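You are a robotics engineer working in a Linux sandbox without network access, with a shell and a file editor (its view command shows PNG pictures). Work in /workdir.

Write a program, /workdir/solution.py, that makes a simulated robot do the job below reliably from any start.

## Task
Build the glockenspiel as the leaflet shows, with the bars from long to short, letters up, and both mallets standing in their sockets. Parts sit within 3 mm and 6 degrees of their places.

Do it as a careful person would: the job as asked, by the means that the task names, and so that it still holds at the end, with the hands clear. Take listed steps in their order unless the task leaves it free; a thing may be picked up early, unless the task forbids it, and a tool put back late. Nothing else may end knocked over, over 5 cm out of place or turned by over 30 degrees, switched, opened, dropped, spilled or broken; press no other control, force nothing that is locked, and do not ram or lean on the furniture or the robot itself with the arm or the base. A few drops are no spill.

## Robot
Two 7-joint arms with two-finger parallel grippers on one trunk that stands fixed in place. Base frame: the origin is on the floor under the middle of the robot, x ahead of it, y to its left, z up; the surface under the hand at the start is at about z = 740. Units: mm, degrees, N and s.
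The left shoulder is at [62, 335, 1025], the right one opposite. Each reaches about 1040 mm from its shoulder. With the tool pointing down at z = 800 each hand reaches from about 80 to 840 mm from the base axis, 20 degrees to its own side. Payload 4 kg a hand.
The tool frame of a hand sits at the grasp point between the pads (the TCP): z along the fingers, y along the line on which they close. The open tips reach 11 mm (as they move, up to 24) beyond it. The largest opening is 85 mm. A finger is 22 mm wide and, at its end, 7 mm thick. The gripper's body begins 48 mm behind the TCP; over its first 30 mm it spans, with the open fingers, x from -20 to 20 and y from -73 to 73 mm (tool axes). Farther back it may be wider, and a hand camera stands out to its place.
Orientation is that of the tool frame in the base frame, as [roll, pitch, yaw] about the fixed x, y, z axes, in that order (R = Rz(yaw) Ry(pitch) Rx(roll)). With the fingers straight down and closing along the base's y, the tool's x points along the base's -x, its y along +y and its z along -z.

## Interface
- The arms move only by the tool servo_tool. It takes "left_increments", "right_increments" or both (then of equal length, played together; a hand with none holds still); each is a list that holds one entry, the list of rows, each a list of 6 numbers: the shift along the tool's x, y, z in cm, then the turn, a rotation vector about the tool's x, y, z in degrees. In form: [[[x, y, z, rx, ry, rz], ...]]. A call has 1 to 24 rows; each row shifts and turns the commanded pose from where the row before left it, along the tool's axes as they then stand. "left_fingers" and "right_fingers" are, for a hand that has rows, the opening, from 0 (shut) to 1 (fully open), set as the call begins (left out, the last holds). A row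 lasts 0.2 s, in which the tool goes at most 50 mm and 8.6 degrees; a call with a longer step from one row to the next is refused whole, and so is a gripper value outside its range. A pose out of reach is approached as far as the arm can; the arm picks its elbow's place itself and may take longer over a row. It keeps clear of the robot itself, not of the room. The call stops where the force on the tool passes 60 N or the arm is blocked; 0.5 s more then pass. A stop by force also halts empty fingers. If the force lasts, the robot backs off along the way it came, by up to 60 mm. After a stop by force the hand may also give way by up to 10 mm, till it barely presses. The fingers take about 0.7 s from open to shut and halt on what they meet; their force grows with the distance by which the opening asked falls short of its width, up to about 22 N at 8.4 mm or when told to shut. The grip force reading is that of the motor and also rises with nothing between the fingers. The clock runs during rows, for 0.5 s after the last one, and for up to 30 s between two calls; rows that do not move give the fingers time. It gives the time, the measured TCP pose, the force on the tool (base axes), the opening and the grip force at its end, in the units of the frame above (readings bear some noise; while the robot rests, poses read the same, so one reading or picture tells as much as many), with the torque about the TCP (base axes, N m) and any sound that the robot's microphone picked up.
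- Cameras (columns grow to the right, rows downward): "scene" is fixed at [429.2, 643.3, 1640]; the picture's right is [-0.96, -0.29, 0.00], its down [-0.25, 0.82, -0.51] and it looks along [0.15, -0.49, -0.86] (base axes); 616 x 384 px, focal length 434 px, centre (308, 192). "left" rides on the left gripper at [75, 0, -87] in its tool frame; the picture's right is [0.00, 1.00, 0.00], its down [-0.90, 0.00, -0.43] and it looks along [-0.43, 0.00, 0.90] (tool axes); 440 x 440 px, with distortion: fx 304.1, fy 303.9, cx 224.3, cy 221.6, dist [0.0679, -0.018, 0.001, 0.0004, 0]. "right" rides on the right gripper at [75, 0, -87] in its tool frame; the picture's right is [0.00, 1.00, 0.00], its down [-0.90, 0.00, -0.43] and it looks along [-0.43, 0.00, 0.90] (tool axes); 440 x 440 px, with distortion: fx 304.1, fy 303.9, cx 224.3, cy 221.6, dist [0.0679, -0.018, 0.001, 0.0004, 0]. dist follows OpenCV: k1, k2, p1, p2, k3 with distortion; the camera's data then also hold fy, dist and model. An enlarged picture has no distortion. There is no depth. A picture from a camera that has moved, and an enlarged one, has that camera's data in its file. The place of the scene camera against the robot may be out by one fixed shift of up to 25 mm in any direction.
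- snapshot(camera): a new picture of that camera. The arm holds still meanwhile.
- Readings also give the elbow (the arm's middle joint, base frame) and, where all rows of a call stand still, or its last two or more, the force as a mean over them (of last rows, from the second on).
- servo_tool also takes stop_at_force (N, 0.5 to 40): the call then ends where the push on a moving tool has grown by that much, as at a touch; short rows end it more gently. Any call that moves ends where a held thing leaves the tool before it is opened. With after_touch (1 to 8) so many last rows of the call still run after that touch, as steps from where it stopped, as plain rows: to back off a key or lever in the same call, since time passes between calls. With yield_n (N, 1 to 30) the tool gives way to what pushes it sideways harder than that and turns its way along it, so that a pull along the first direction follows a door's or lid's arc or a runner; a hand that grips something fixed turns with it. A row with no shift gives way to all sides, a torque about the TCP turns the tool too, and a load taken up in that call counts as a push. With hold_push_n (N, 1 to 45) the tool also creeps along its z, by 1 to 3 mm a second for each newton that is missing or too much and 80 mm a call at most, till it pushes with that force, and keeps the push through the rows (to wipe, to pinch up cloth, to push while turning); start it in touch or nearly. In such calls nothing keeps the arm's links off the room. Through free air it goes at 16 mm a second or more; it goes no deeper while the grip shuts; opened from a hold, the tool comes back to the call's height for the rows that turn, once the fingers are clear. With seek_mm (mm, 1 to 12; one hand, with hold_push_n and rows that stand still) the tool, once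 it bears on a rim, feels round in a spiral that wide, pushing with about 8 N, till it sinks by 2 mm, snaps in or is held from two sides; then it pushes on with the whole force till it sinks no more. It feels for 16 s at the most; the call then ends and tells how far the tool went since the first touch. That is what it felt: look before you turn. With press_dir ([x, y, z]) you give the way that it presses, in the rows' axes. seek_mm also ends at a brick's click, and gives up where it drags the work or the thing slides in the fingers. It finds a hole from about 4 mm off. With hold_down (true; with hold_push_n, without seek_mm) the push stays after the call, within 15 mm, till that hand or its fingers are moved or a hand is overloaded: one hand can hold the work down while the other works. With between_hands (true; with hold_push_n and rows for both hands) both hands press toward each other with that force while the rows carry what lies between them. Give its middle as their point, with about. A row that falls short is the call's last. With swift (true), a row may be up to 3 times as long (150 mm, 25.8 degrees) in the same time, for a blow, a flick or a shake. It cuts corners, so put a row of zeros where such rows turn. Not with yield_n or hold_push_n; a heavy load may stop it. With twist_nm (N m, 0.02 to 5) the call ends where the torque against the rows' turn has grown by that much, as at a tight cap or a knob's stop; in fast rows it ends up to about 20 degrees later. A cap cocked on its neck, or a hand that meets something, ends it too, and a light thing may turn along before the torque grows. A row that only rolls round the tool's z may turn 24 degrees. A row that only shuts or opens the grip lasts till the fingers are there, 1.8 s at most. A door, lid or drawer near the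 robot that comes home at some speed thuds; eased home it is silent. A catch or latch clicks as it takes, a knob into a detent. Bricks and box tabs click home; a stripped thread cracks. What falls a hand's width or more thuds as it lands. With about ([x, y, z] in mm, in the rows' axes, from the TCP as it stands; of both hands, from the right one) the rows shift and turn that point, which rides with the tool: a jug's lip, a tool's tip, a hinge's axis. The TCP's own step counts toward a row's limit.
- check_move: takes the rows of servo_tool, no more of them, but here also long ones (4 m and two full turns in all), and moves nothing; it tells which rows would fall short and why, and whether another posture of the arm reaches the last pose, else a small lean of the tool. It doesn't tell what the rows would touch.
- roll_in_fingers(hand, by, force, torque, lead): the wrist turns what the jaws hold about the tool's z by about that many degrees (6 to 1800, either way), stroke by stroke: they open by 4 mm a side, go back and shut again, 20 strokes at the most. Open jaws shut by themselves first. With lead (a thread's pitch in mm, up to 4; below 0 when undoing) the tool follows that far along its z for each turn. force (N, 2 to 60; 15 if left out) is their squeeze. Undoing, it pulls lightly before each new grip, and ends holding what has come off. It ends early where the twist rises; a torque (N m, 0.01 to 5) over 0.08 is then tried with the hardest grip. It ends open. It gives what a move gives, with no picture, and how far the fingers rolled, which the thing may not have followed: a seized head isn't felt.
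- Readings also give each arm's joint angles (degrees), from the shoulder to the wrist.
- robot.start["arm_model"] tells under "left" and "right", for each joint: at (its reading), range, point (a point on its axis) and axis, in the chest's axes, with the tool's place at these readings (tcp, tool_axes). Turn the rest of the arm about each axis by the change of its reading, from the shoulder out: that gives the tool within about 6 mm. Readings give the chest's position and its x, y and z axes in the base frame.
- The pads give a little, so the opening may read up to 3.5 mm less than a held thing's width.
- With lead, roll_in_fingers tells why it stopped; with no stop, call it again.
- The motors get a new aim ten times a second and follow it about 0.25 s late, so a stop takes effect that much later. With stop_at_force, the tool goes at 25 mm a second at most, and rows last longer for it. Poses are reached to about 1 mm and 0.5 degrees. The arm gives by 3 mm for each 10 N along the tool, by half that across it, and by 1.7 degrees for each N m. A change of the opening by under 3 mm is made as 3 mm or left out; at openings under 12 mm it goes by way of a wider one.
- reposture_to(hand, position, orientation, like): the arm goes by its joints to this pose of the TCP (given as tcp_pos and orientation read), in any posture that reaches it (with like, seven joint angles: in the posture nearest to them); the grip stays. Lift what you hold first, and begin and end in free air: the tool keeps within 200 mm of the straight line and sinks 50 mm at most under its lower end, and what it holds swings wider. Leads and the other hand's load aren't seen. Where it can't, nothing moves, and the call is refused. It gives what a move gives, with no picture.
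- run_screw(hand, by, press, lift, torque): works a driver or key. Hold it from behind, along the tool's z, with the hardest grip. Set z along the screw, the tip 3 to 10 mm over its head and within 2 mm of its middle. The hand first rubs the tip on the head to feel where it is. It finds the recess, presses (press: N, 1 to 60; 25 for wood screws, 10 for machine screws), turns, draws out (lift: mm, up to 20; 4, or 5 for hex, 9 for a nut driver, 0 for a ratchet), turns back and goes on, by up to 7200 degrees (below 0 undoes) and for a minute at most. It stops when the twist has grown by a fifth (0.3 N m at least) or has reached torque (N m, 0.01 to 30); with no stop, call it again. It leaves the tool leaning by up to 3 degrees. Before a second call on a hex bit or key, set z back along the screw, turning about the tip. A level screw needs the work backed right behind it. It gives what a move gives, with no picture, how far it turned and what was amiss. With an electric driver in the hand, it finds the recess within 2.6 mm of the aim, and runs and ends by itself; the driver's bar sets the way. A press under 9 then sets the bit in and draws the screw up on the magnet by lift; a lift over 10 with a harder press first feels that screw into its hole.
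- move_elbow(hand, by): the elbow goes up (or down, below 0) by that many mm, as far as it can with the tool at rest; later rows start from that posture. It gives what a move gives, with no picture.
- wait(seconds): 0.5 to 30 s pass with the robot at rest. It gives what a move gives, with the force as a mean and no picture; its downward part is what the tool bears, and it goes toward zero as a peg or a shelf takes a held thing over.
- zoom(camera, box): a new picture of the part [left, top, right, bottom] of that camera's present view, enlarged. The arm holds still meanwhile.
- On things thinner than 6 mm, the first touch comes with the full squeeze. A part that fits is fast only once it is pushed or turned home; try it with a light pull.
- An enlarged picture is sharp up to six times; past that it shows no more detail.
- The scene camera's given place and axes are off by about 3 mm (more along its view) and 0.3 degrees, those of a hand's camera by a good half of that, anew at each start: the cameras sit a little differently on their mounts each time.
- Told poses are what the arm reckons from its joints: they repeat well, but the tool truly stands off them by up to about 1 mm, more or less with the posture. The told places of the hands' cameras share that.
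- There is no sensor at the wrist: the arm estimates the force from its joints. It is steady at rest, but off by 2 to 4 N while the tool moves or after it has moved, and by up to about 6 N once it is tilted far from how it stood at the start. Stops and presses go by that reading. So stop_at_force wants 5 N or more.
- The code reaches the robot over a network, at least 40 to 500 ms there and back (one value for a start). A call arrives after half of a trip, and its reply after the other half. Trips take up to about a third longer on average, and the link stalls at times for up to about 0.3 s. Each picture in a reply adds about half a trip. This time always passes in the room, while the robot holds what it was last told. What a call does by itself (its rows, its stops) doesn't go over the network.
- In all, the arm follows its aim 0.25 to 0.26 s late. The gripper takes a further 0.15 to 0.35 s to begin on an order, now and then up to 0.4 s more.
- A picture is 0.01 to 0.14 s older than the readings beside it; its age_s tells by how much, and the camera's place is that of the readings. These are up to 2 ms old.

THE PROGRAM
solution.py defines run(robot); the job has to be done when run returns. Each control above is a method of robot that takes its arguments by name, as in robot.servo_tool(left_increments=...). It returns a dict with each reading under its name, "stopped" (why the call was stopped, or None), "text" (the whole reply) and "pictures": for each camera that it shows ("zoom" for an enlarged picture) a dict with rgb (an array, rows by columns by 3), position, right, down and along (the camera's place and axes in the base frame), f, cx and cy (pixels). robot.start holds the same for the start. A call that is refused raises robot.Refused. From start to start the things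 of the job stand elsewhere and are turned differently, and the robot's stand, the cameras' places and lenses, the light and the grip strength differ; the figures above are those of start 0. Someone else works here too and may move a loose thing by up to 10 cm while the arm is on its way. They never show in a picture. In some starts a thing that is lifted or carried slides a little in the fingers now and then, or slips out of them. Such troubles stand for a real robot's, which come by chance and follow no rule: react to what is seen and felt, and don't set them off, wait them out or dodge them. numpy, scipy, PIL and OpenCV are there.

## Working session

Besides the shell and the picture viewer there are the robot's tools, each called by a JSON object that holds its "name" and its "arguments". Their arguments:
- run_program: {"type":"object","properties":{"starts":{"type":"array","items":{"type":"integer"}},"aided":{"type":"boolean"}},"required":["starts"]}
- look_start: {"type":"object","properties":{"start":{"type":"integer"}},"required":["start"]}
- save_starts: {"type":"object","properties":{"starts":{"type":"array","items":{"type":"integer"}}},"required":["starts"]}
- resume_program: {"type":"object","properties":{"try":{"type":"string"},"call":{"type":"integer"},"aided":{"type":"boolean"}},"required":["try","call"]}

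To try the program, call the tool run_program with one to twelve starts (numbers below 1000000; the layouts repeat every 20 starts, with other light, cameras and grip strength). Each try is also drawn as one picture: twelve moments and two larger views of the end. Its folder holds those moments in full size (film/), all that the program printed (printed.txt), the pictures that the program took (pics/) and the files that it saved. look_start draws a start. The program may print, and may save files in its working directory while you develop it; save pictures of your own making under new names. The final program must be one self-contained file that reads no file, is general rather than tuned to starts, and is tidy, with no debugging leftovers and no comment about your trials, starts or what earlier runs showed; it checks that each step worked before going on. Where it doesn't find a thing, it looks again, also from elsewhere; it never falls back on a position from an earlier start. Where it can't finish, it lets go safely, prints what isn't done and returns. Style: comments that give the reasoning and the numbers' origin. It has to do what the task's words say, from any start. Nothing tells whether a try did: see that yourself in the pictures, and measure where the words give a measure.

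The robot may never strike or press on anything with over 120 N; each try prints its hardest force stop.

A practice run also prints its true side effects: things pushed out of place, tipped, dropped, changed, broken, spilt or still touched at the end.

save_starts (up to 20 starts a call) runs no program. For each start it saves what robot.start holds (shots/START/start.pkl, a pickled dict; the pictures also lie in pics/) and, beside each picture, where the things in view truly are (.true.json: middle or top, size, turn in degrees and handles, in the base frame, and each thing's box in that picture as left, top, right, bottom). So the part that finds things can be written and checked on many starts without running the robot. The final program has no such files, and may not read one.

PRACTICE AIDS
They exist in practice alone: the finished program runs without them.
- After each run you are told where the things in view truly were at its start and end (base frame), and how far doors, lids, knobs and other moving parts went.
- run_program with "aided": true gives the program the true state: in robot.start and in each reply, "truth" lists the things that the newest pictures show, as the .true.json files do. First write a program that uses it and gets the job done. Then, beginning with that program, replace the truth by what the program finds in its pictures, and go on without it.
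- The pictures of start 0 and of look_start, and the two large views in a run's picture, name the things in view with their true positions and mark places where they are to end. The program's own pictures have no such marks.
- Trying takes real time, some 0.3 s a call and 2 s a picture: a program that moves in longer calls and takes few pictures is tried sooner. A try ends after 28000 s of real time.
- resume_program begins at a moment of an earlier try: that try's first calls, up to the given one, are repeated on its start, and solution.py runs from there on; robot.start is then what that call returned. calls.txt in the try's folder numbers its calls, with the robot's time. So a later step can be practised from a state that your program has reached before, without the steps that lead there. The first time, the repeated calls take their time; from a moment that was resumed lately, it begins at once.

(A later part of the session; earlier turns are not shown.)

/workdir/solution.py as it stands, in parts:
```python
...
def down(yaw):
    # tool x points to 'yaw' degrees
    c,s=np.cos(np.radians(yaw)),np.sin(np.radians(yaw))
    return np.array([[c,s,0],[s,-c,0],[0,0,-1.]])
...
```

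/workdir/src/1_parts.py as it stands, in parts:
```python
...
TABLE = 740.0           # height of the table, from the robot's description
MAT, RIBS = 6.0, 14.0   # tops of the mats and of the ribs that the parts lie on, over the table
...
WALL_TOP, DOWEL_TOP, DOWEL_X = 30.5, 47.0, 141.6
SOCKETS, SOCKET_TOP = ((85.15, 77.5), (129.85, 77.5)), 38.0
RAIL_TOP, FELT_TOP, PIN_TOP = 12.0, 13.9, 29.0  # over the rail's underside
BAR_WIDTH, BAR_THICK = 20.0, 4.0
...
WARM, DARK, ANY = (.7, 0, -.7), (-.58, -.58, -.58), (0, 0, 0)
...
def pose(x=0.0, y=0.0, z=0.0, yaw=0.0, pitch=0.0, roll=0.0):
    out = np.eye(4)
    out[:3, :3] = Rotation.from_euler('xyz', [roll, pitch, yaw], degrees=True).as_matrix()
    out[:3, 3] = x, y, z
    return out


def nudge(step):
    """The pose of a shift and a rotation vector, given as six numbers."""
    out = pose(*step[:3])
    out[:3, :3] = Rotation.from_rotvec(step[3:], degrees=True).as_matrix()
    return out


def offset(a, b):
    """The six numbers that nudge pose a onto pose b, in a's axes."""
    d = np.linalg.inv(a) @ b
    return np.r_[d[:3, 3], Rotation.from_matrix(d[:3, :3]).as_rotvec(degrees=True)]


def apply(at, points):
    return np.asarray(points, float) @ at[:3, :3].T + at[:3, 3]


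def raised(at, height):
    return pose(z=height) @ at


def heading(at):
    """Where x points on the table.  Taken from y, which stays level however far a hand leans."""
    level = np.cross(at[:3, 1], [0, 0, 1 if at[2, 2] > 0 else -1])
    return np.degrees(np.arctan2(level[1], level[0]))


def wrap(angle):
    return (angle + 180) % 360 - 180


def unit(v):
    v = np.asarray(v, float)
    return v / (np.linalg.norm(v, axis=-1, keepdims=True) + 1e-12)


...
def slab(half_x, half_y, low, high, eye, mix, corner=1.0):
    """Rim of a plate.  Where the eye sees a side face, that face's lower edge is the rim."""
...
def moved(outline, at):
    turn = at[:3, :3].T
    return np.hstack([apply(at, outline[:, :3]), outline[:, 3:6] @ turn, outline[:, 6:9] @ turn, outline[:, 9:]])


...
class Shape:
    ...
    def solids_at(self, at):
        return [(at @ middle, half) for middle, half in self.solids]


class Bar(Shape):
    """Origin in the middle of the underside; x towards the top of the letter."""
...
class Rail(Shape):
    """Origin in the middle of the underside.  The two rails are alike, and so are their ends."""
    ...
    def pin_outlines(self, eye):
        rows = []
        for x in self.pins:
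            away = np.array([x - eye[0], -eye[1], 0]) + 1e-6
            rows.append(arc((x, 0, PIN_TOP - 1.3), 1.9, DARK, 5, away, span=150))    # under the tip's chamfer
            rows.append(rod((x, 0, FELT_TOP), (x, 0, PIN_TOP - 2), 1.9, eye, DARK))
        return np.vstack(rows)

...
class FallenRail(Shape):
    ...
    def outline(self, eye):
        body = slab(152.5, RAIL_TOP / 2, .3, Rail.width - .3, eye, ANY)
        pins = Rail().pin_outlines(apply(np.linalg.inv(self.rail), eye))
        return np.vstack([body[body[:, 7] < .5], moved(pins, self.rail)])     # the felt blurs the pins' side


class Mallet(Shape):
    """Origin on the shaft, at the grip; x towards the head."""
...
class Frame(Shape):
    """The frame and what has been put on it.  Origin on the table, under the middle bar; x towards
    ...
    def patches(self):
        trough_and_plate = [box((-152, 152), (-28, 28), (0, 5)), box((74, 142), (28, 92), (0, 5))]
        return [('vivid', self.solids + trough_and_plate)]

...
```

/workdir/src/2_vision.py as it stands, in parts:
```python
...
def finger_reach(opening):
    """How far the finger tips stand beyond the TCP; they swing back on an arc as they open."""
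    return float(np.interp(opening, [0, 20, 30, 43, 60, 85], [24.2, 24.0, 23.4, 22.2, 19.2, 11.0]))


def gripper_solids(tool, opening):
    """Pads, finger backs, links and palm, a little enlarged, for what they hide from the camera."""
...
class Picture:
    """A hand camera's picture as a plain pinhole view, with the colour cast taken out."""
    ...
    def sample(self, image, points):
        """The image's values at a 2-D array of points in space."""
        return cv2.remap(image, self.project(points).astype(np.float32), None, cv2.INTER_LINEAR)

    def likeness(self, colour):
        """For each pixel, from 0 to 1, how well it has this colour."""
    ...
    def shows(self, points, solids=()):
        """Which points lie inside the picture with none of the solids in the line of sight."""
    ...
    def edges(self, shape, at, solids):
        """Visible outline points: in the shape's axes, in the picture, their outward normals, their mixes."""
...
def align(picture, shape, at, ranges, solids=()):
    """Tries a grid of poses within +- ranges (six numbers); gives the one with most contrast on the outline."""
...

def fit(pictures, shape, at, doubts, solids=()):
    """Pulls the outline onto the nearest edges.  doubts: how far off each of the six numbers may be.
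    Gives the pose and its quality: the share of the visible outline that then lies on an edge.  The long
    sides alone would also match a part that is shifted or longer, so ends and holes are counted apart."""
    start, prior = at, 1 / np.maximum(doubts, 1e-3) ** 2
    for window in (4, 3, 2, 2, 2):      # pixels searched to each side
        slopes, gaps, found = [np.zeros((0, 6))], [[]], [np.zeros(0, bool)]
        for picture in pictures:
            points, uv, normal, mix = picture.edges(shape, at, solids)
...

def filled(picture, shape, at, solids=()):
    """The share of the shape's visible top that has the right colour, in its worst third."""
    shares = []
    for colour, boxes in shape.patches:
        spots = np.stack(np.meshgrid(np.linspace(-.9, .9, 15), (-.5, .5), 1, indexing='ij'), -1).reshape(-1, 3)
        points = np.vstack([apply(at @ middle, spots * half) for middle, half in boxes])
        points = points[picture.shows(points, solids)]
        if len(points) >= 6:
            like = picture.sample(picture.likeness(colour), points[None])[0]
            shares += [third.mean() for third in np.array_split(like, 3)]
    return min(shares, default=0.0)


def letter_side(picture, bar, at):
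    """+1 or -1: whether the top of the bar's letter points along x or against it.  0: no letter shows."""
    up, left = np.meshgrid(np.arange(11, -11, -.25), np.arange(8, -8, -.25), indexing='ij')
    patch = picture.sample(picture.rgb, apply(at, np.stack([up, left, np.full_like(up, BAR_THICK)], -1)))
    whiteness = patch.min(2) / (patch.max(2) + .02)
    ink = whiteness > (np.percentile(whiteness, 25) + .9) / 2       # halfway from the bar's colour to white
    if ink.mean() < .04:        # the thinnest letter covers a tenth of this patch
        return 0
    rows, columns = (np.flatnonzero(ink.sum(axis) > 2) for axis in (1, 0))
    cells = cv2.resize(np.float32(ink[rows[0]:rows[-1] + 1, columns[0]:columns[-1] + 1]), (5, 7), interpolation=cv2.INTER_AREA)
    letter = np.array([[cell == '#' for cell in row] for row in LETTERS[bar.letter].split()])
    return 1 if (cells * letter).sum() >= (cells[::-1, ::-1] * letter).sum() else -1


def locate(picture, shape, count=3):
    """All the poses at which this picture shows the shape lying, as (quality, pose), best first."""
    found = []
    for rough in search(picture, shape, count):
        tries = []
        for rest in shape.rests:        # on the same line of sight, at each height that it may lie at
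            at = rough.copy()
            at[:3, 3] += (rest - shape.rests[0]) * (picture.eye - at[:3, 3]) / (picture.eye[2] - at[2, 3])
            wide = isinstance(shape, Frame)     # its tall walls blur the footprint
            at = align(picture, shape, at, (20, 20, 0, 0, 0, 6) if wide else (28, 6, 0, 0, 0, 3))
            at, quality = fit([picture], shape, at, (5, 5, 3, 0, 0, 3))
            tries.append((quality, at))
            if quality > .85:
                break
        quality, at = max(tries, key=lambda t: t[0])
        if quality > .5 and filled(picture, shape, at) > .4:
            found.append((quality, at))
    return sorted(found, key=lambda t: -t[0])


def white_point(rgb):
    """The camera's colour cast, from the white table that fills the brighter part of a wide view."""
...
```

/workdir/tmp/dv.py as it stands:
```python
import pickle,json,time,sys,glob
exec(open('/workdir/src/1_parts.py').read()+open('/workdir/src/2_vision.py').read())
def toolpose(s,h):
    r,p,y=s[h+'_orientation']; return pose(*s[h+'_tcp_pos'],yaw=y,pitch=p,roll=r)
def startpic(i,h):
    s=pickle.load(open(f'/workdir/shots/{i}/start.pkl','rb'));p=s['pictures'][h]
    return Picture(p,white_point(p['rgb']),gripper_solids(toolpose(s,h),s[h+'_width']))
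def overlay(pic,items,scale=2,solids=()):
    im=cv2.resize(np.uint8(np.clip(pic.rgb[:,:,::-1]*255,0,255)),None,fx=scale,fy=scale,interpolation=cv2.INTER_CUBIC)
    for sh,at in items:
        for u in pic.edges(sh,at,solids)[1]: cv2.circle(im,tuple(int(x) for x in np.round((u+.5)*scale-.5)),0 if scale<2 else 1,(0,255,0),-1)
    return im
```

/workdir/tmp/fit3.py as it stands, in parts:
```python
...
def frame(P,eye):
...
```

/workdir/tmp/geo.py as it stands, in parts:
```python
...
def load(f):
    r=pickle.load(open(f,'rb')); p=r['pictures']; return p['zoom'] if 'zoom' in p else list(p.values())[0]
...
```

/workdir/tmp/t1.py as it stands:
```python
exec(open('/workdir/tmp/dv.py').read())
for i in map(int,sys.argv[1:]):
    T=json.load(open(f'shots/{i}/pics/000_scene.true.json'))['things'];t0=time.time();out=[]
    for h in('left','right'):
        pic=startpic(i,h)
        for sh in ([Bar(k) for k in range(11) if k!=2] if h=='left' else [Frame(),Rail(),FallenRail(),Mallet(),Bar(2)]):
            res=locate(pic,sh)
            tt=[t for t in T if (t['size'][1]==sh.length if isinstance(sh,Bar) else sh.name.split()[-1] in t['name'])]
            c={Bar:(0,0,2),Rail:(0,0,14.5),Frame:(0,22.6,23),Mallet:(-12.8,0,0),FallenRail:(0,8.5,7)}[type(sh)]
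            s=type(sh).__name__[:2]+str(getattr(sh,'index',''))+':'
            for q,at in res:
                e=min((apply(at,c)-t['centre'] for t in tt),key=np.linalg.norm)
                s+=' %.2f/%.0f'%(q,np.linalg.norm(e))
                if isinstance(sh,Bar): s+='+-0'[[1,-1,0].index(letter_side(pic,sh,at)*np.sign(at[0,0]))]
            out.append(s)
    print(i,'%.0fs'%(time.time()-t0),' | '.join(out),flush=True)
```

View /workdir/tmp/a.png

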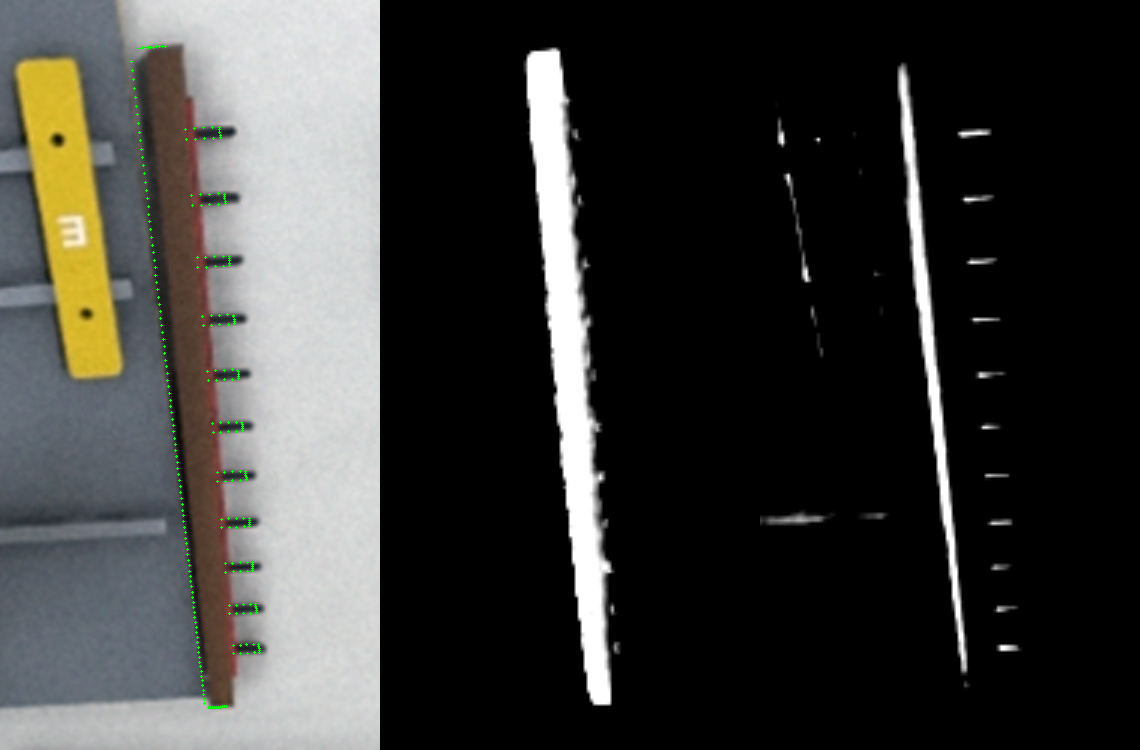

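```bash
cd /workdir; python3 - <<'E'
s=open('src/1_parts.py').read()
s=s.replace("""        body = slab(152.5, RAIL_TOP / 2, .3, Rail.width - .3, eye, ANY)
        pins = Rail().pin_outlines(apply(np.linalg.inv(self.rail), eye))
        return np.vstack([body[body[:, 7] < .5], moved(pins, self.rail)])     # the felt blurs the pins' side
""","""        body = slab(152.5, RAIL_TOP / 2, .3, Rail.width - .3, eye, WARM)
        pins = Rail().pin_outlines(apply(np.linalg.inv(self.rail), eye))
        return np.vstack([body[body[:, 7] < .5], moved(pins, self.rail)])     # the felt blurs the pins' side
""")
open('src/1_parts.py','w').write(s)
s=open('src/2_vision.py').read()
a=s.index("def filled"); b=s.index("def letter_side")
s=s[:a]+'''def filled(picture, shape, at, solids=()):
    """The share of the shape's visible top that has its main colour, in its worst third."""
    colour, boxes = shape.patches[0]
    spots = np.stack(np.meshgrid(np.linspace(-.9, .9, 15), (-.5, .5), 1, indexing='ij'), -1).reshape(-1, 3)
    points = np.vstack([apply(at @ middle, spots * half) for middle, half in boxes])
    points = points[picture.shows(points, solids)]
    if len(points) < 6:
        return 0.0
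    like = picture.sample(picture.likeness(colour), points[None])[0]
    return float(min(third.mean() for third in np.array_split(like, 3)))


'''+s[b:]
s=s.replace("if quality > .5 and filled","if quality > .55 and filled")
open('src/2_vision.py','w').write(s)
E
cat > src/3_arm.py <<'E'
# ---------------------------------------------------------------- moving

class Setback(Exception):
    """A step did not work; the part is looked for and tried again."""


class Arm:
    CAMERA = np.array([75, 0, -87])     # in the tool's axes, from the robot's description
    # Balls (x, y, z, radius) in the tool's axes that stand for knuckles, body, camera and wrist.
    BULK = np.array([(0, 35, -45, 24), (0, -35, -45, 24), (0, 0, -90, 42), (80, 0, -95, 30),
                     (50, 0, -190, 40), (0, 0, -200, 50), (0, 0, -310, 55)])

    def __init__(self, robot, side):
        self.robot, self.side = robot, side
        self.read(robot.start)
        self.aim = self.tool            # the commanded pose, from which the rows of each call go on
        model = robot.start['arm_model'][side]
        joints = np.array([*model['point'], model['tcp']])
        self.shoulder = robot.start['chest position'] + joints[1] @ robot.start['chest axes']
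        self.upper, self.fore, self.hand = np.linalg.norm(np.diff(joints[[1, 3, 5, 7]], axis=0), axis=1)
        self.white = white_point(robot.start['pictures'][side]['rgb'])
        self.mount = np.zeros(3)        # how far the camera is known to sit off its told place, in tool axes
        self.load = None                # (part, its pose in the tool's axes) while one is held

    def read(self, reply):
        roll, pitch, yaw = reply[f'{self.side}_orientation']
        self.tool = pose(*reply[f'{self.side}_tcp_pos'], yaw, pitch, roll)
        self.opening = reply[f'{self.side}_width']
        self.last_joint = reply[f'{self.side}_joint angles'][6]

    def picture(self, shot):
        shot = dict(shot, position=shot['position'] + self.tool[:3, :3] @ self.mount)
        return Picture(shot, self.white, gripper_solids(self.tool, self.opening))

    def look(self):
        reply = self.robot.snapshot(camera=self.side)
        if f'{self.side}_tcp_pos' in reply:
            self.read(reply)
        return self.picture(reply['pictures'][self.side])

    def wrist(self, tool):
        return apply(tool, (0, 0, -self.hand)) - self.shoulder

    def bearing(self, tool):
        x, y, _ = self.wrist(tool)
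        return np.degrees(np.arctan2(y, x))

    def twist(self, tool, near=0.0):
        """About what the last joint reads at this pose: the hand's heading against the arm's."""
        return near + wrap(heading(tool) - self.bearing(tool) - near)

    def strain(self, tool):
        """How awkward a pose is with the elbow up: 0 is easy, infinite is out of reach."""
        wrist = self.wrist(tool)
        span = np.linalg.norm(wrist)
        spare = self.upper + self.fore - span
        if spare < 14 or span < 255:        # the elbow bends from 2 to 145 degrees; this leaves a margin
            return np.inf
        out = wrist / span
        along = (self.upper ** 2 - self.fore ** 2 + span ** 2) / (2 * span)
        elbow = along * out + np.sqrt(self.upper ** 2 - along ** 2) * unit((0, 0, 1) - out[2] * out)
        forearm = unit(wrist - elbow)
        bend = np.degrees(np.arccos(forearm @ tool[:3, 2]))
        roll = np.degrees(np.arccos(np.clip(unit(np.cross(forearm, tool[:3, 2])) @ unit(np.cross((0, 0, 1), out)), -1, 1)))
        if bend > 110 or roll > 115:        # the wrist bends up to 117; more roll means passing its dead centre
            return np.inf
        # Near these limits the arm follows less exactly, or has to swing its elbow aside.
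        return (max(0, 45 - spare) / 10 + max(0, 310 - span) / 30 + max(0, 30 - bend) / 10 + max(0, roll - 70) / 20
                + max(0, abs(self.twist(tool)) - 135) / 15)

    def way(self, a, b, stride, wound):
        """Evenly spaced poses from a to b, turning the way round that keeps the last joint in range."""
        wound = self.twist(a, wound)
        target = self.twist(b, wound)
        if abs(target) > 190:       # the joint ends at 175, and the elbow's swing adds some 20
            target = wrap(target)
        swing = target - wound + wrap(self.bearing(b) - self.bearing(a))
        rest = offset(pose(yaw=swing) @ a, b)[3:]
        count = int(max(np.linalg.norm(b[:3, 3] - a[:3, 3]) / stride, (abs(swing) + np.linalg.norm(rest)) / 8)) + 1
        poses = []
        for t in np.arange(1, count + 1) / count:
            poses.append(pose(yaw=swing * t) @ a @ nudge(np.r_[0, 0, 0, rest * t]))
            poses[-1][:3, 3] = a[:3, 3] + t * (b[:3, 3] - a[:3, 3])
        return poses, target

    def servo(self, poses, opening=None, **options):
        """One call through these poses.  Gives why it stopped, or None."""
        rows = [(offset(a, b) / (10, 10, 10, 1, 1, 1)).tolist() for a, b in zip([self.aim, *poses], poses)]
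        options[f'{self.side}_increments'] = [rows]
        if opening is not None:
            options[f'{self.side}_fingers'] = float(np.clip(opening / 85, 0, 1))
        reply = self.robot.servo_tool(**options)
        self.read(reply)
        aim, lag = poses[-1], offset(poses[-1], self.tool)
        if reply['stopped'] or np.linalg.norm(lag[:3]) > 4 or np.linalg.norm(lag[3:]) > 2:
            # The robot takes its command back to where the tool got to on the way.
            nearest = min([self.aim, *poses], key=lambda p: np.linalg.norm(offset(p, self.tool) * (1, 1, 1, 5, 5, 5)))
            aim = nearest if np.linalg.norm(offset(nearest, self.tool)[3:]) < .6 else self.tool
            aim = aim.copy()
            aim[:3, 3] = self.tool[:3, 3]
        self.aim = aim
        return reply['stopped']

    def move(self, *goals, opening=None):
        """Through free air, by way of each goal."""
        poses, wound = [self.aim], self.last_joint
        for goal in goals:
            more, wound = self.way(poses[-1], goal, 32 if self.load else 45, wound)
            poses += more
        calls = -(-(len(poses) - 1) // 24)
        for rows in np.array_split(np.array(poses[1:]), calls):
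            stopped = self.servo(list(rows), opening)
            self.check_load()
            if stopped:
                raise Setback(f'the {self.side} arm was stopped: {stopped}')
        lag = offset(goals[-1], self.tool)
        if np.linalg.norm(lag[:3]) > 4 or np.linalg.norm(lag[3:]) > 2:
            raise Setback(f'the {self.side} arm fell short of a pose')
        # After a stop the true command is known only to a millimetre; over many moves the readings tell it.
        self.aim = self.aim @ nudge(.2 * lag)

    def feel(self, goal, stride, force=6):
        """Slowly to the goal.  Tells whether something was touched first."""
        poses, _ = self.way(self.aim, goal, stride, self.last_joint)
        for first in range(0, len(poses), 24):
            if self.servo(poses[first:first + 24], stop_at_force=force):
                return True
        return False

    def creep(self, goal, points, heights):
        """Comes down over the goal in short steps and steers out the joints' sticking (some 0.7 mm), so that
        the given points of the load stand true.  Gives the correction that the rest of the way needs."""
        trim = np.zeros(6)
        for height in [*heights, *heights[-1:] * 4]:
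            wanted = raised(goal, height)
            if self.servo([wanted @ nudge(trim)], stop_at_force=6):
                self.check_load()
                raise Setback('something is in the way')
            error = np.linalg.norm((apply(self.tool, points) - apply(wanted, points))[:, :2], axis=1).max()
            if height == heights[-1] and error < .4:
                break
            trim = trim + .5 * offset(self.tool, wanted)
        return np.linalg.inv(wanted) @ self.aim

    def grip(self, opening):
        self.servo([self.aim], opening)

    def check_load(self):
        if self.load and self.opening < self.load[0].width - 3.5:       # the pads give by up to 3.5 mm
            part, self.load = self.load[0], None
            raise Setback(f'the {part.name} slipped out of the fingers')


E
cat > src/4_build.py <<'E'
# ---------------------------------------------------------------- building

TRAVEL = TABLE + 115        # TCP height at which finger tips and loads clear the tallest pins by 30 mm
DOWN = pose(roll=180)       # a tool that points down on a part, with its camera towards the part's x


def grasp(flip, lean, depth, along=0.0):
    """A tool pose in a part's axes.  The hand leans towards its camera by `lean`, and the lowest corner of
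    its 22 mm wide finger tips lies `depth` under the part's origin."""
    sine = np.sin(np.radians(lean))
    return pose(yaw=flip) @ pose(along - 10 * sine, 0, 11 * abs(sine) - depth, pitch=lean) @ pose(z=finger_reach(15)) @ DOWN


def at_travel_height(tool, height=TRAVEL):
    return raised(tool, max(0, height - tool[2, 3]))


def forward(tool, distance):
    """The tool, shifted level towards its camera's side."""
    return pose(*distance * pose(yaw=heading(tool))[:3, 0]) @ tool


class Builder:
    def __init__(self, robot):
        self.arms = [Arm(robot, side) for side in ('left', 'right')]
        self.frame, self.frame_at = Frame(), None
        self.sights = [arm.picture(robot.start['pictures'][arm.side]) for arm in self.arms]     # wide views, newest first
        self.back = 0.0         # the farthest x at which a part was seen; the leaflet stands behind that
        self.active = None

    # ------------------------------------------------------------ getting about

    def crowding(self, tool):
        """Cost of coming near the table or the leaflet, which leans back by 25 degrees and is 280 mm tall."""
        balls, radii = apply(tool, Arm.BULK[:, :3]), Arm.BULK[:, 3]
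        heights = balls[:, 2] - TABLE
        into_leaflet = (balls[:, 0] + radii - self.back - .45 * heights)[heights - radii < 280]
        if (heights - radii).min() < MAT + RIBS or into_leaflet.max(initial=0) > 30:
            return np.inf
        return into_leaflet.max(initial=0) / 10

    def cost(self, arm, *tools):
        return sum(arm.strain(tool) + self.crowding(tool) for tool in tools)

    def use(self, arm):
        """Only one arm works at a time; the other waits high up on its own side."""
        if self.active is not arm:
            for other in self.arms:
                if other is not arm:
                    side = np.sign(other.shoulder[1])
                    rest = pose(400, side * 520, TABLE + 260, yaw=other.bearing(other.aim) + .5 * other.twist(other.aim, other.last_joint)) @ DOWN
                    self.travel(other, rest)
            self.active = arm

    def travel(self, arm, goal, opening=None, height=TRAVEL):
        """Straight up, across and straight down."""
        way = [at_travel_height(tool, height) for tool in (arm.aim, goal)]
        arm.move(*way, goal, opening=opening)

    # ------------------------------------------------------------ finding things

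    def survey(self, x, y, turn=0, arms=None):
        """A new wide view with (x, y) in the part of the picture that the fingers leave free."""
        options = []
        for arm in arms or self.arms:
            for yaw in np.arange(0, 360, 30):
                for lean in (0, -15, -25):
                    turned = pose(x, y, TABLE + 20, yaw=yaw, pitch=lean) @ DOWN
                    tool = turned @ pose(*(-380 * unit((-.2, 0, 1)) - Arm.CAMERA))
                    off_turn = abs(wrap(arm.twist(tool) - turn))
                    options.append((self.cost(arm, tool) + off_turn / 40 - lean / 25 + (arm is not self.active), arm, tool))
        cost, arm, tool = min(options, key=lambda option: option[0])
        if np.isinf(cost):
            return None
        self.use(arm)
        self.travel(arm, tool, opening=None if arm.load else 85)
        self.sights.insert(0, arm.look())
        return self.sights[0]

    def spot(self, picture, shapes):
        """The best match in a picture, as (shape, pose), leaving out what is already on the frame."""
        found = [(quality, shape, at) for shape in shapes for quality, at in locate(picture, shape)
                 if quality > .7 and not self.is_fitted(shape, at)]
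        return max(found, key=lambda f: f[0])[1:] if found else None

    def is_fitted(self, shape, at):
        return any(type(part) is type(shape) and np.linalg.norm((self.frame_at @ seat - at)[:3, 3]) < 15
                   for part, seat in self.frame.fitted)

    def find(self, shapes, near=None, arms=None):
        """Goes through the wide views at hand, then takes new ones: round the place where the thing
        was last seen, and all over the table, from two sides."""
        if near is None:
            for picture in self.sights:
                if found := self.spot(picture, shapes):
                    return found
        places = [(x, y) for y in (0, -300, 300) for x in (450, 620, 330)]
        if near is not None:
            places = [near[:2, 3]] * 2 + sorted(places, key=lambda p: np.linalg.norm(p - near[:2, 3]))
        for k, (x, y) in enumerate(places + places):
            picture = self.survey(x, y, turn=90 * (k % 2), arms=arms)
            if picture and (found := self.spot(picture, shapes)):
                return found
        raise Setback(f'the {shapes[0].name} is not to be seen')

    def find_frame(self, arms=None):
        _, self.frame_at = self.find([self.frame], self.frame_at, arms)
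        self.note_extent(self.frame, self.frame_at)

    def note_extent(self, shape, at):
        for middle, half in shape.solids_at(at):
            self.back = max(self.back, middle[0, 3] + np.abs(middle[0, :3]) @ half)

    def see_load(self, arm, picture):
        """Measures how the part sits in the fingers.  It may have slid or swivelled between the pads."""
        part, held = arm.load
        at = align(picture, part, arm.tool @ held, (8, 4, 0, 0, 0, 1))
        at, quality = fit([picture], part, at, (3, 2, 2, .1, 2, 1))
        if quality < .75:
            at = align(picture, part, arm.tool @ held, (16, 0, 6, 0, 14, 0))
            at, quality = fit([picture], part, at, (4, 2, 3, .1, 4, 1))
        if quality < .55:
            raise Setback(f'the {part.name} is not to be made out in the fingers')
        arm.load = part, np.linalg.inv(arm.tool) @ at
        return at

    def see_frame(self, arm, picture):
        """Measures the frame in this picture.  Tells whether it still stands about where it stood."""
        solids = arm.load[0].solids_at(arm.tool @ arm.load[1]) if arm.load else ()
        at = align(picture, self.frame, self.frame_at, (8, 8, 0, 0, 0, 1.5), solids)
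        at, quality = fit([picture], self.frame, at, (3, 3, 3, 0, 0, 1), solids)
        if quality > .55:
            self.frame_at = at
        return quality > .55

    # ------------------------------------------------------------ taking a part

    def grasps(self, part, attempt):
        """The grasps that suit a part, each with a cost: a leaning hand reaches farther but holds less well."""
        if isinstance(part, Mallet):        # leaning towards the head, the hand still slopes down once it is upright
            return [(grasp(0, lean, 9.5), abs(lean - 25) / 10) for lean in (25, 15, 5)]
        leans = (0, -10, -20, -28, -35, 10, 20)
        if isinstance(part, Rail):          # the tips have to stay over the wall that the rail comes to lie on
            along = (0, 30, -30)[attempt % 3]
            return [(grasp(flip, lean, -2, along), abs(lean) / 6 + (lean > 0)) for flip in (0, 180) for lean in leans]
        return [(grasp(flip, lean, 3 + abs(lean) / 20), abs(lean) / 10 + (lean > 0)) for flip in (0, 180) for lean in leans]

    def goals(self, part, seat):
        """The poses in which a part fills its seat."""
        turns = np.arange(0, 360, 15) if isinstance(part, Mallet) else (0, 180) if isinstance(part, Rail) else (0,)
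        upright = pose(pitch=-90 * isinstance(part, Mallet))
        return [self.frame_at @ seat @ pose(yaw=turn) @ upright for turn in turns]

    def hover(self, part, tool):
        """Where the hand, on its way to a grasp, sees the whole part."""
        return forward(raised(tool, 150), 30) if isinstance(part, Rail) else raised(tool, 65)

    def outlook(self, part, tool):
        """Where the hand, on its way to a seat, sees it past the fingers and the load."""
        if isinstance(part, Mallet):
            return forward(raised(tool, 45), -130) @ pose(y=30)
        if isinstance(part, Rail):      # over the trough, with one end of the frame in view
            towards_middle = -(np.linalg.inv(self.frame_at) @ tool)[1, 3] * self.frame_at[:3, 1]
            return pose(*towards_middle) @ forward(raised(tool, 110), 50)
        return forward(raised(tool, 38), -30)

    def placing_cost(self, arm, part, tool):
        cost = self.cost(arm, tool, self.outlook(part, tool))
        if isinstance(part, Mallet):    # a mallet that already stands has to be ahead of the fingers or beside them
            for other, seat in self.frame.fitted:
                if isinstance(other, Mallet):
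                    ahead = (self.frame_at @ seat - tool)[:2, 3] @ unit(tool[:2, 2])
                    cost += np.inf if ahead < 0 else 0
        return cost

    def plan(self, part, at, goals, attempt):
        """The arm and the grasp that take the part from `at` to one of the goals most easily."""
        options = [(np.inf, None, None)]
        for arm in self.arms:
            for hold, cost in self.grasps(part, attempt):
                cost += self.cost(arm, at @ hold, self.hover(part, at @ hold)) + .5 * (arm is not self.active)
                if np.isfinite(cost):
                    options.append((cost + min(self.placing_cost(arm, part, goal @ hold) for goal in goals), arm, hold))
        return min(options, key=lambda option: option[0])

    def pick(self, arm, part, at, hold):
        """Looks once more from just above, takes the part and lifts it."""
        self.use(arm)
        self.travel(arm, self.hover(part, at @ hold), opening=part.width + 14)
        picture = arm.look()
        seen, quality = fit([picture], part, align(picture, part, at, (9, 9, 0, 0, 0, 3)), (4, 4, 4, 0, 0, 2))
        if quality < .7:
            raise Setback(f'the {part.name} no longer lies where it was seen')
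        too_high = seen[2, 3] - TABLE - part.rests[0]
        if abs(too_high) < 4:       # on its ribs its height is known, so the difference is the camera's
            arm.mount += arm.tool[:3, :3].T @ (0, 0, -too_high)
            seen = raised(seen, -too_high)
        goal = seen @ hold
        arm.move(raised(goal, 32))
        if arm.feel(raised(goal, 8), 4) or arm.feel(goal, 1.5):
            if arm.tool[2, 3] - goal[2, 3] > 6:
                raise Setback(f'something is in the way of the fingers at the {part.name}')
            arm.move(raised(arm.aim, 1.5))      # the tips go out by a millimetre as they shut
        arm.grip(0)
        if abs(arm.opening - part.width) > 3.5:
            raise Setback(f'the fingers missed the {part.name}')
        held = np.linalg.inv(arm.tool) @ seen
        # The flat pads have centred and squared the part; what the camera saw off centre is its own error.
        off = offset(np.linalg.inv(hold), held)
        arm.load = part, np.linalg.inv(hold) @ nudge(off * (1, 0, 1, 0, 1, 0))
        arm.move(at_travel_height(arm.aim))
        self.see_load(arm, arm.look())
        sideways = arm.load[1][1, 3]
        arm.mount[1] -= sideways
        arm.load = part, pose(y=-sideways) @ arm.load[1]

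    # ------------------------------------------------------------ putting it on

    def exact_goal(self, arm, picture, part, goal):
        """A bar goes by the pins themselves, as each rail has a third of a millimetre of play on its dowels."""
        if not isinstance(part, Bar):
            return goal
        solids = [*part.solids_at(arm.tool @ arm.load[1]), *self.frame.solids_at(self.frame_at)]
        pins = []
        for rail, seat in sorted(self.frame.fitted[:2], key=lambda f: -f[1][1, 3]):
            at, _ = fit([picture], rail, self.frame_at @ seat, (.3, .3, .05, 0, 0, .06), solids)
            pins.append(apply(at, (Rail.pins[part.index], 0, FELT_TOP)))
        x, y, _ = pins[0] - pins[1]
        return pose(*np.mean(pins, 0), yaw=np.degrees(np.arctan2(y, x)))

    def insert(self, arm, part, seat):
        """Carries the part to its seat and threads it on.  Tells whether it went on; if not, it is still held."""
        costs = [self.placing_cost(arm, part, goal @ np.linalg.inv(arm.load[1])) for goal in self.goals(part, seat)]
        if np.isinf(min(costs)):
            raise Setback(f'the {part.name} cannot be put on as it is held')
        choice = int(np.argmin(costs))
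        tool = self.goals(part, seat)[choice] @ np.linalg.inv(arm.load[1])
        if isinstance(part, Mallet):    # high enough for the tip to pass over the pins as it swings down
            self.travel(arm, self.outlook(part, tool), height=TABLE + 200)
        else:
            self.travel(arm, self.outlook(part, tool))
        picture = arm.look()
        self.see_load(arm, picture)
        if not self.see_frame(arm, picture):
            self.find_frame([arm])
            return False
        goal = self.exact_goal(arm, picture, part, self.goals(part, seat)[choice])
        held = arm.load[1]
        tool = goal @ np.linalg.inv(held)
        if isinstance(part, Mallet):
            points, entry, end = part.tip[None], 0, -26
        elif isinstance(part, Rail):
            points, entry, end = part.holes, DOWEL_TOP - WALL_TOP, .5
        else:       # the bars lie 4.5 mm apart, so the finger tips have to stay over the neighbour's top
            corners = apply(tool, [(x, 0, finger_reach(BAR_WIDTH)) for x in (-11, 11)])
            under = goal[2, 3] - corners[:, 2].min()
            points, entry, end = part.holes, PIN_TOP - FELT_TOP, under + BAR_THICK + .7 if part.index else .5
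        arm.move(raised(tool, entry + 30), raised(tool, entry + 9))
        trim = arm.creep(tool, apply(held, points), entry + np.array([6, 4, 2.5]))
        arm.feel(raised(tool, end) @ trim, 1.2)
        arm.check_load()
        at = self.see_load(arm, arm.look())
        error = apply(at, points) - apply(goal, points)
        if (error[:, 2] < entry - 3).all() and np.linalg.norm(error[:, :2], axis=1).max() < 2.5:
            return True
        arm.move(raised(arm.aim, 30))
        return False

    def release(self, arm):
        part, arm.load = arm.load[0], None
        arm.grip(part.width + 10)
        if isinstance(part, Mallet):
            arm.move(arm.aim @ pose(z=-25), raised(arm.aim @ pose(z=-70), 30))
        else:
            arm.move(raised(arm.aim, 20))

    def seated(self, arm, part, seat):
        """Looks whether the part lies on its seat."""
        if isinstance(part, Mallet):
            return True
        arm.move(self.outlook(part, raised(arm.aim, -20)), opening=60)
        picture = arm.look()
        self.frame.fitted.append((part, seat))
        there = self.see_frame(arm, picture)
        self.frame.fitted.pop()
        at, quality = fit([picture], part, self.frame_at @ seat, (1, 1, 3, 2, 2, 1), self.frame.solids_at(self.frame_at))
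        off = offset(self.frame_at @ seat, at)
        return there and quality > .6 and np.abs(off).max() < 2

    def put_on(self, part, seat):
        near = None
        for attempt in range(4):
            try:
                _, at = self.find([part], near)
                self.note_extent(part, at)
                near = at
                if isinstance(part, Bar) and at[0, 0] < 0:
                    at = at @ pose(yaw=180)
                cost, arm, hold = self.plan(part, at, self.goals(part, seat), attempt)
                if np.isinf(cost):
                    raise Setback(f'the {part.name} is out of reach')
                self.pick(arm, part, at, hold)
                self.sights = [p for p in self.sights if isinstance(part, Bar)]
                if not any(self.insert(arm, part, seat) for _ in range(4)):
                    raise RuntimeError(f'the {part.name} does not go on')
                self.release(arm)
                if self.seated(arm, part, seat):
                    self.frame.fitted.append((part, seat @ pose(pitch=-90 * isinstance(part, Mallet))))
                    return
                raise RuntimeError(f'the {part.name} does not sit right')
            except Setback as setback:
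                print(setback)
                if self.active.load:
                    raise RuntimeError('still held')
                self.active.move(at_travel_height(self.active.aim))
        raise RuntimeError(f'the {part.name} is not on')

    def build(self):
        for picture in self.sights:
            for shape in (Rail(), Bar(0), Bar(4), Bar(6)):
                for _, at in locate(picture, shape, 2):
                    self.note_extent(shape, at)
        self.find_frame()
        for seat in Rail.seats:
            self.put_on(Rail(), seat)
        for index in range(11):
            self.put_on(Bar(index), Bar(index).seat)
        for x, y in SOCKETS:
            self.put_on(Mallet(), pose(x, y, SOCKET_TOP - Mallet.tip[0]))


def run(robot):
    Builder(robot).build()
E
cat > src/debug.py <<'E'


# ================= development hooks (not part of the final program)
import pickle as _pk, sys as _sys, traceback as _tb, builtins as _bi, time as _time
_L = open('log.txt', 'w'); _N = [0]; _ST = {'t': 0, 'calls': 0, 'truth': None}
def _log(*a):
    _bi.print('%5.0f' % _ST['t'], *a, file=_L, flush=True)
def print(*a):
    _log('PRINT', *a); _bi.print(*a)
def _f(v): return '[' + ' '.join('%.2f' % x for x in v) + ']'
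def _p(T): return '[%.1f %.1f %.1f|%.1f %.1f %.1f]' % (*T[:3, 3], *Rotation.from_matrix(T[:3, :3]).as_euler('xyz', degrees=True))
_look = Arm.look
def _look2(self):
    pic = _look(self); _N[0] += 1; pic.n = _N[0]
    d = dict(pic.__dict__); d['rgb'] = np.float16(d['rgb']); d.pop('hsv'); d['tool'] = self.tool; d['opening'] = self.opening
    _pk.dump(d, open('p%03d.pkl' % pic.n, 'wb')); _log('look', pic.n, self.side, _p(self.tool), self.opening)
    return pic
Arm.look = _look2
_fit = fit; _FITS = []
def fit(pictures, shape, at, doubts, solids=()):
    out, q = _fit(pictures, shape, at, doubts, solids); n = getattr(pictures[0], 'n', 0); who = _sys._getframe(1).f_code.co_name
    if who != 'locate' or q > .5: _log('  fit', n, who, shape.name, 'q=%.2f' % q, _p(out), 'moved', _f(offset(at, out)))
    desc = lambda s: (type(s).__name__, getattr(s, 'index', None), [(desc(p), a) for p, a in getattr(s, 'fitted', [])])
    _FITS.append((n, who, desc(shape), at, out, q, list(solids), doubts))
    return out, q
_servo = Arm.servo
def _servo2(self, poses, opening=None, **o):
    s = _servo(self, poses, opening, **o); r = self._reply
    _log('servo', _ST['calls'], _sys._getframe(1).f_code.co_name, self.side[0], len(poses), _p(self.tool), 'lag', _f(offset(poses[-1], self.tool)), 'w', self.opening,
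         'F', r[self.side + '_contact_force'], 'q', [int(x) for x in r[self.side + '_joint angles']], s or '', [l for l in r['text'].split('\n') if 'sound' in l or 'heard' in l] or '')
    return s
Arm.servo = _servo2
_read = Arm.read
def _read2(self, reply):
    self._reply = reply; _ST['t'] = reply.get('t', _ST['t']); _read(self, reply)
Arm.read = _read2
def _trace(name):
    f = getattr(Builder, name)
    def g(self, *a, **k):
        _log('>>', name, *[getattr(x, 'name', getattr(x, 'side', '')) for x in a]); r = f(self, *a, **k)
        if name == 'see_load': _log('   held', _p(a[0].load[1]), 'mount', _f(a[0].mount))
        elif name == 'plan': _log('   plan', r[0], r[1] and r[1].side, r[1] and _p(r[2]))
        elif isinstance(r, (bool, np.bool_)): _log('<<', name, r)
        return r
    setattr(Builder, name, g)
for _n in ('put_on', 'pick', 'insert', 'seated', 'see_load', 'plan', 'survey'): _trace(_n)
class _Count:
    def __init__(s, r): s.r = r; s.start = r.start; s.Refused = r.Refused
    def __getattr__(s, k):
        f = getattr(s.r, k)
        def g(**a):
            _ST['calls'] += 1; r = f(**a)
            if r.get('truth'): _ST['truth'] = r['truth']
            return r
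        return g
_run = run
def run(robot):
    t0 = _time.time()
    try: _run(_Count(robot))
    except Exception: print(_tb.format_exc()[-500:])
    _pk.dump(_FITS, open('fits.pkl', 'wb')); _log('real', _time.time() - t0)
E
cat > build.sh <<'E'
#!/bin/bash
cd /workdir; cat src/[1-9]_*.py > solution.py; [ "$1" = dev ] && cat src/debug.py >> solution.py; python3 -m py_compile solution.py
E
chmod +x build.sh; ./build.sh dev
cat > tmp/ov.py <<'E'
# ov.py rundir scale cols n n n : overlay the fits of those looks
exec(open('/workdir/tmp/dv.py').read())
def getpic(d,n):
    p=Picture.__new__(Picture);p.__dict__=pickle.load(open('%s/p%03d.pkl'%(d,n),'rb'));p.rgb=np.float32(p.rgb);p.hsv=cv2.cvtColor(cv2.GaussianBlur(p.rgb,(0,0),.7),cv2.COLOR_RGB2HSV);return p
def mk(d):
    s=globals()[d[0]](*([d[1]] if d[1] is not None else []))
    if d[0]=='Frame': s.fitted=[(mk(p),a) for p,a in d[2]]
    return s
def rundir(k): return sorted(glob.glob('/workdir/runs/*'))[int(k)] if k[0]=='-' else glob.glob('/workdir/runs/%03d_*'%int(k))[0]
if __name__=='__main__' and sys.argv[0].endswith('ov.py'):
    d=rundir(sys.argv[1]);sc=float(sys.argv[2]);cols=int(sys.argv[3]);F=pickle.load(open(d+'/fits.pkl','rb'));ims=[]
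    for n in map(int,sys.argv[4:]):
        p=getpic(d,n);im=overlay(p,[],sc);best={}
        for f in F:
            if f[0]==n and f[1]!='exact_goal' and (f[1]!='locate' or f[5]>.5): best[(f[1],f[2][0],f[2][1],tuple(np.round(f[4][:2,3]/30)) if f[1]=='locate' else 0)]=f
        for f in best.values():
            for u in p.edges(mk(f[2]),f[4],f[6])[1]: cv2.circle(im,tuple(int(x) for x in np.round((u+.5)*sc-.5)),0 if sc<1.9 else 1,(0,255,0) if f[1]!='see_load' else (255,0,255),-1)
        cv2.putText(im,str(n),(3,20),0,.7,(0,255,255),2);ims.append(im)
    while len(ims)%cols: ims.append(im*0)
    cv2.imwrite('/workdir/tmp/a.png',np.vstack([np.hstack(ims[k:k+cols]) for k in range(0,len(ims),cols)]))
E
(python3 tmp/t1.py 0 3 > tmp/o1 2>&1 & python3 tmp/t1.py 14 11 > tmp/o2 2>&1; wait); cat tmp/o1 tmp/o2
```

```text
0 14s Ba0: 0.98/2+ | Ba1: 1.00/2+ | Ba3: 1.00/3+ | Ba4: 0.98/2+ | Ba5: 1.00/2+ | Ba6: 0.83/3+ | Ba7: 1.00/2+ | Ba8: 0.89/11+ | Ba9: 1.00/1+ | Ba10: 0.88/3+ | Fr: 0.88/2 | Ra: 0.87/3 0.55/47 | Fa: | Ma: 0.92/4 | Ba2: 1.00/3+
3 15s Ba0: 1.00/3+ | Ba1: 1.00/3+ | Ba3: 1.00/3+ | Ba4: 1.00/4+ | Ba5: 1.00/4+ | Ba6: 1.00/2+ | Ba7: 1.00/3+ | Ba8: 1.00/3+ | Ba9: 1.00/4+ | Ba10: 1.00/3+ | Fr: | Ra: 0.69/26 0.59/50 | Fa: | Ma: 0.99/4 | Ba2: 1.00/3+
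14 14s Ba0: 0.94/3+ | Ba1: 1.00/3+ | Ba3: 1.00/3+ | Ba4: 0.94/3+ | Ba5: 1.00/4+ | Ba6: 0.97/3+ | Ba7: 1.00/3+ 0.61/1870 0.58/1540 | Ba8: 0.94/3+ | Ba9: 1.00/2+ | Ba10: 0.91/2+ | Fr: 0.90/3 | Ra: 0.96/3 | Fa: | Ma: | Ba2: 0.96/3+
11 14s Ba0: 1.00/2+ | Ba1: 1.00/2+ | Ba3: 1.00/1+ | Ba4: 1.00/3+ | Ba5: 0.97/2+ 0.73/560 | Ba6: 1.00/2+ | Ba7: 0.93/1+ | Ba8: 1.00/3+ | Ba9: 1.00/2+ | Ba10: 1.00/2+ | Fr: 0.61/3 | Ra: 0.91/3 0.83/3 | Fa: | Ma: | Ba2: 0.95/4+ 0.89/660
```

{"name": "run_program", "arguments": {"starts": [12]}}

```text
start 12: the program ran to its end; ended at 13 s after 2 calls; force stops 0; side effects: none; picture: runs/006_start12/film.png
truly, at the start (base frame, mm): glockenspiel frame middle [501.0, -58.0, 763.0], turned -2.0 degrees; pin rail middle [516.0, -313.0, 768.0], turned 3.0 degrees; pin rail middle [519.0, -363.0, 768.0], turned 3.0 degrees; long red chime bar middle [570.0, 260.0, 756.0], turned -93.0 degrees; long orange chime bar middle [406.0, 268.0, 756.0], turned -93.0 degrees; long yellow chime bar middle [431.0, -265.0, 756.0], turned -87.0 degrees; long green chime bar middle [401.0, 169.0, 756.0], turned -93.0 degrees; teal chime bar middle [575.0, 360.0, 756.0], turned -93.0 degrees; blue chime bar middle [411.0, 368.0, 756.0], turned -93.0 degrees; purple chime bar middle [565.0, 160.0, 756.0], turned -93.0 degrees; short red chime bar middle [404.0, 219.0, 756.0], turned -93.0 degrees; short orange chime bar middle [573.0, 310.0, 756.0], turned -93.0 degrees; short yellow chime bar middle [409.0, 318.0, 756.0], turned -93.0 degrees; short green chime bar middle [568.0, 210.0, 756.0], turned -93.0 degrees; wooden mallet middle [519.0, -415.0, 757.0], turned -87.0 degrees; wooden mallet middle [522.0, -460.0, 757.0],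 turned -87.0 degrees
truly, at the end (base frame, mm): glockenspiel frame middle [501.0, -58.0, 763.0], turned -2.0 degrees; pin rail middle [516.0, -313.0, 768.0], turned 3.0 degrees; pin rail middle [519.0, -363.0, 768.0], turned 3.0 degrees; long red chime bar middle [570.0, 260.0, 756.0], turned -93.0 degrees; long orange chime bar middle [406.0, 268.0, 756.0], turned -93.0 degrees; long yellow chime bar middle [431.0, -265.0, 756.0], turned -87.0 degrees; long green chime bar middle [401.0, 169.0, 756.0], turned -93.0 degrees; teal chime bar middle [575.0, 360.0, 756.0], turned -93.0 degrees; blue chime bar middle [411.0, 368.0, 756.0], turned -93.0 degrees; purple chime bar middle [565.0, 160.0, 756.0], turned -93.0 degrees; short red chime bar middle [404.0, 219.0, 756.0], turned -93.0 degrees; short orange chime bar middle [573.0, 310.0, 756.0], turned -93.0 degrees; short yellow chime bar middle [409.0, 318.0, 756.0], turned -93.0 degrees; short green chime bar middle [568.0, 210.0, 756.0], turned -93.0 degrees; wooden mallet middle [519.0, -415.0, 757.0], turned -87.0 degrees; wooden mallet middle [522.0, -460.0, 757.0], turned -87.0 degrees
 s = _servo(self, poses, opening, **o); r = self._reply
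  File "solution.py", line 594, in servo
    reply = self.robot.servo_tool(**options)
  File "solution.py", line 1040, in g
    _ST['calls'] += 1; r = f(**a)
                           ~^^^^^
           ~~~~~~~~~~~~^^
Refused: row 1 steps farther than a row can; nothing moved
```

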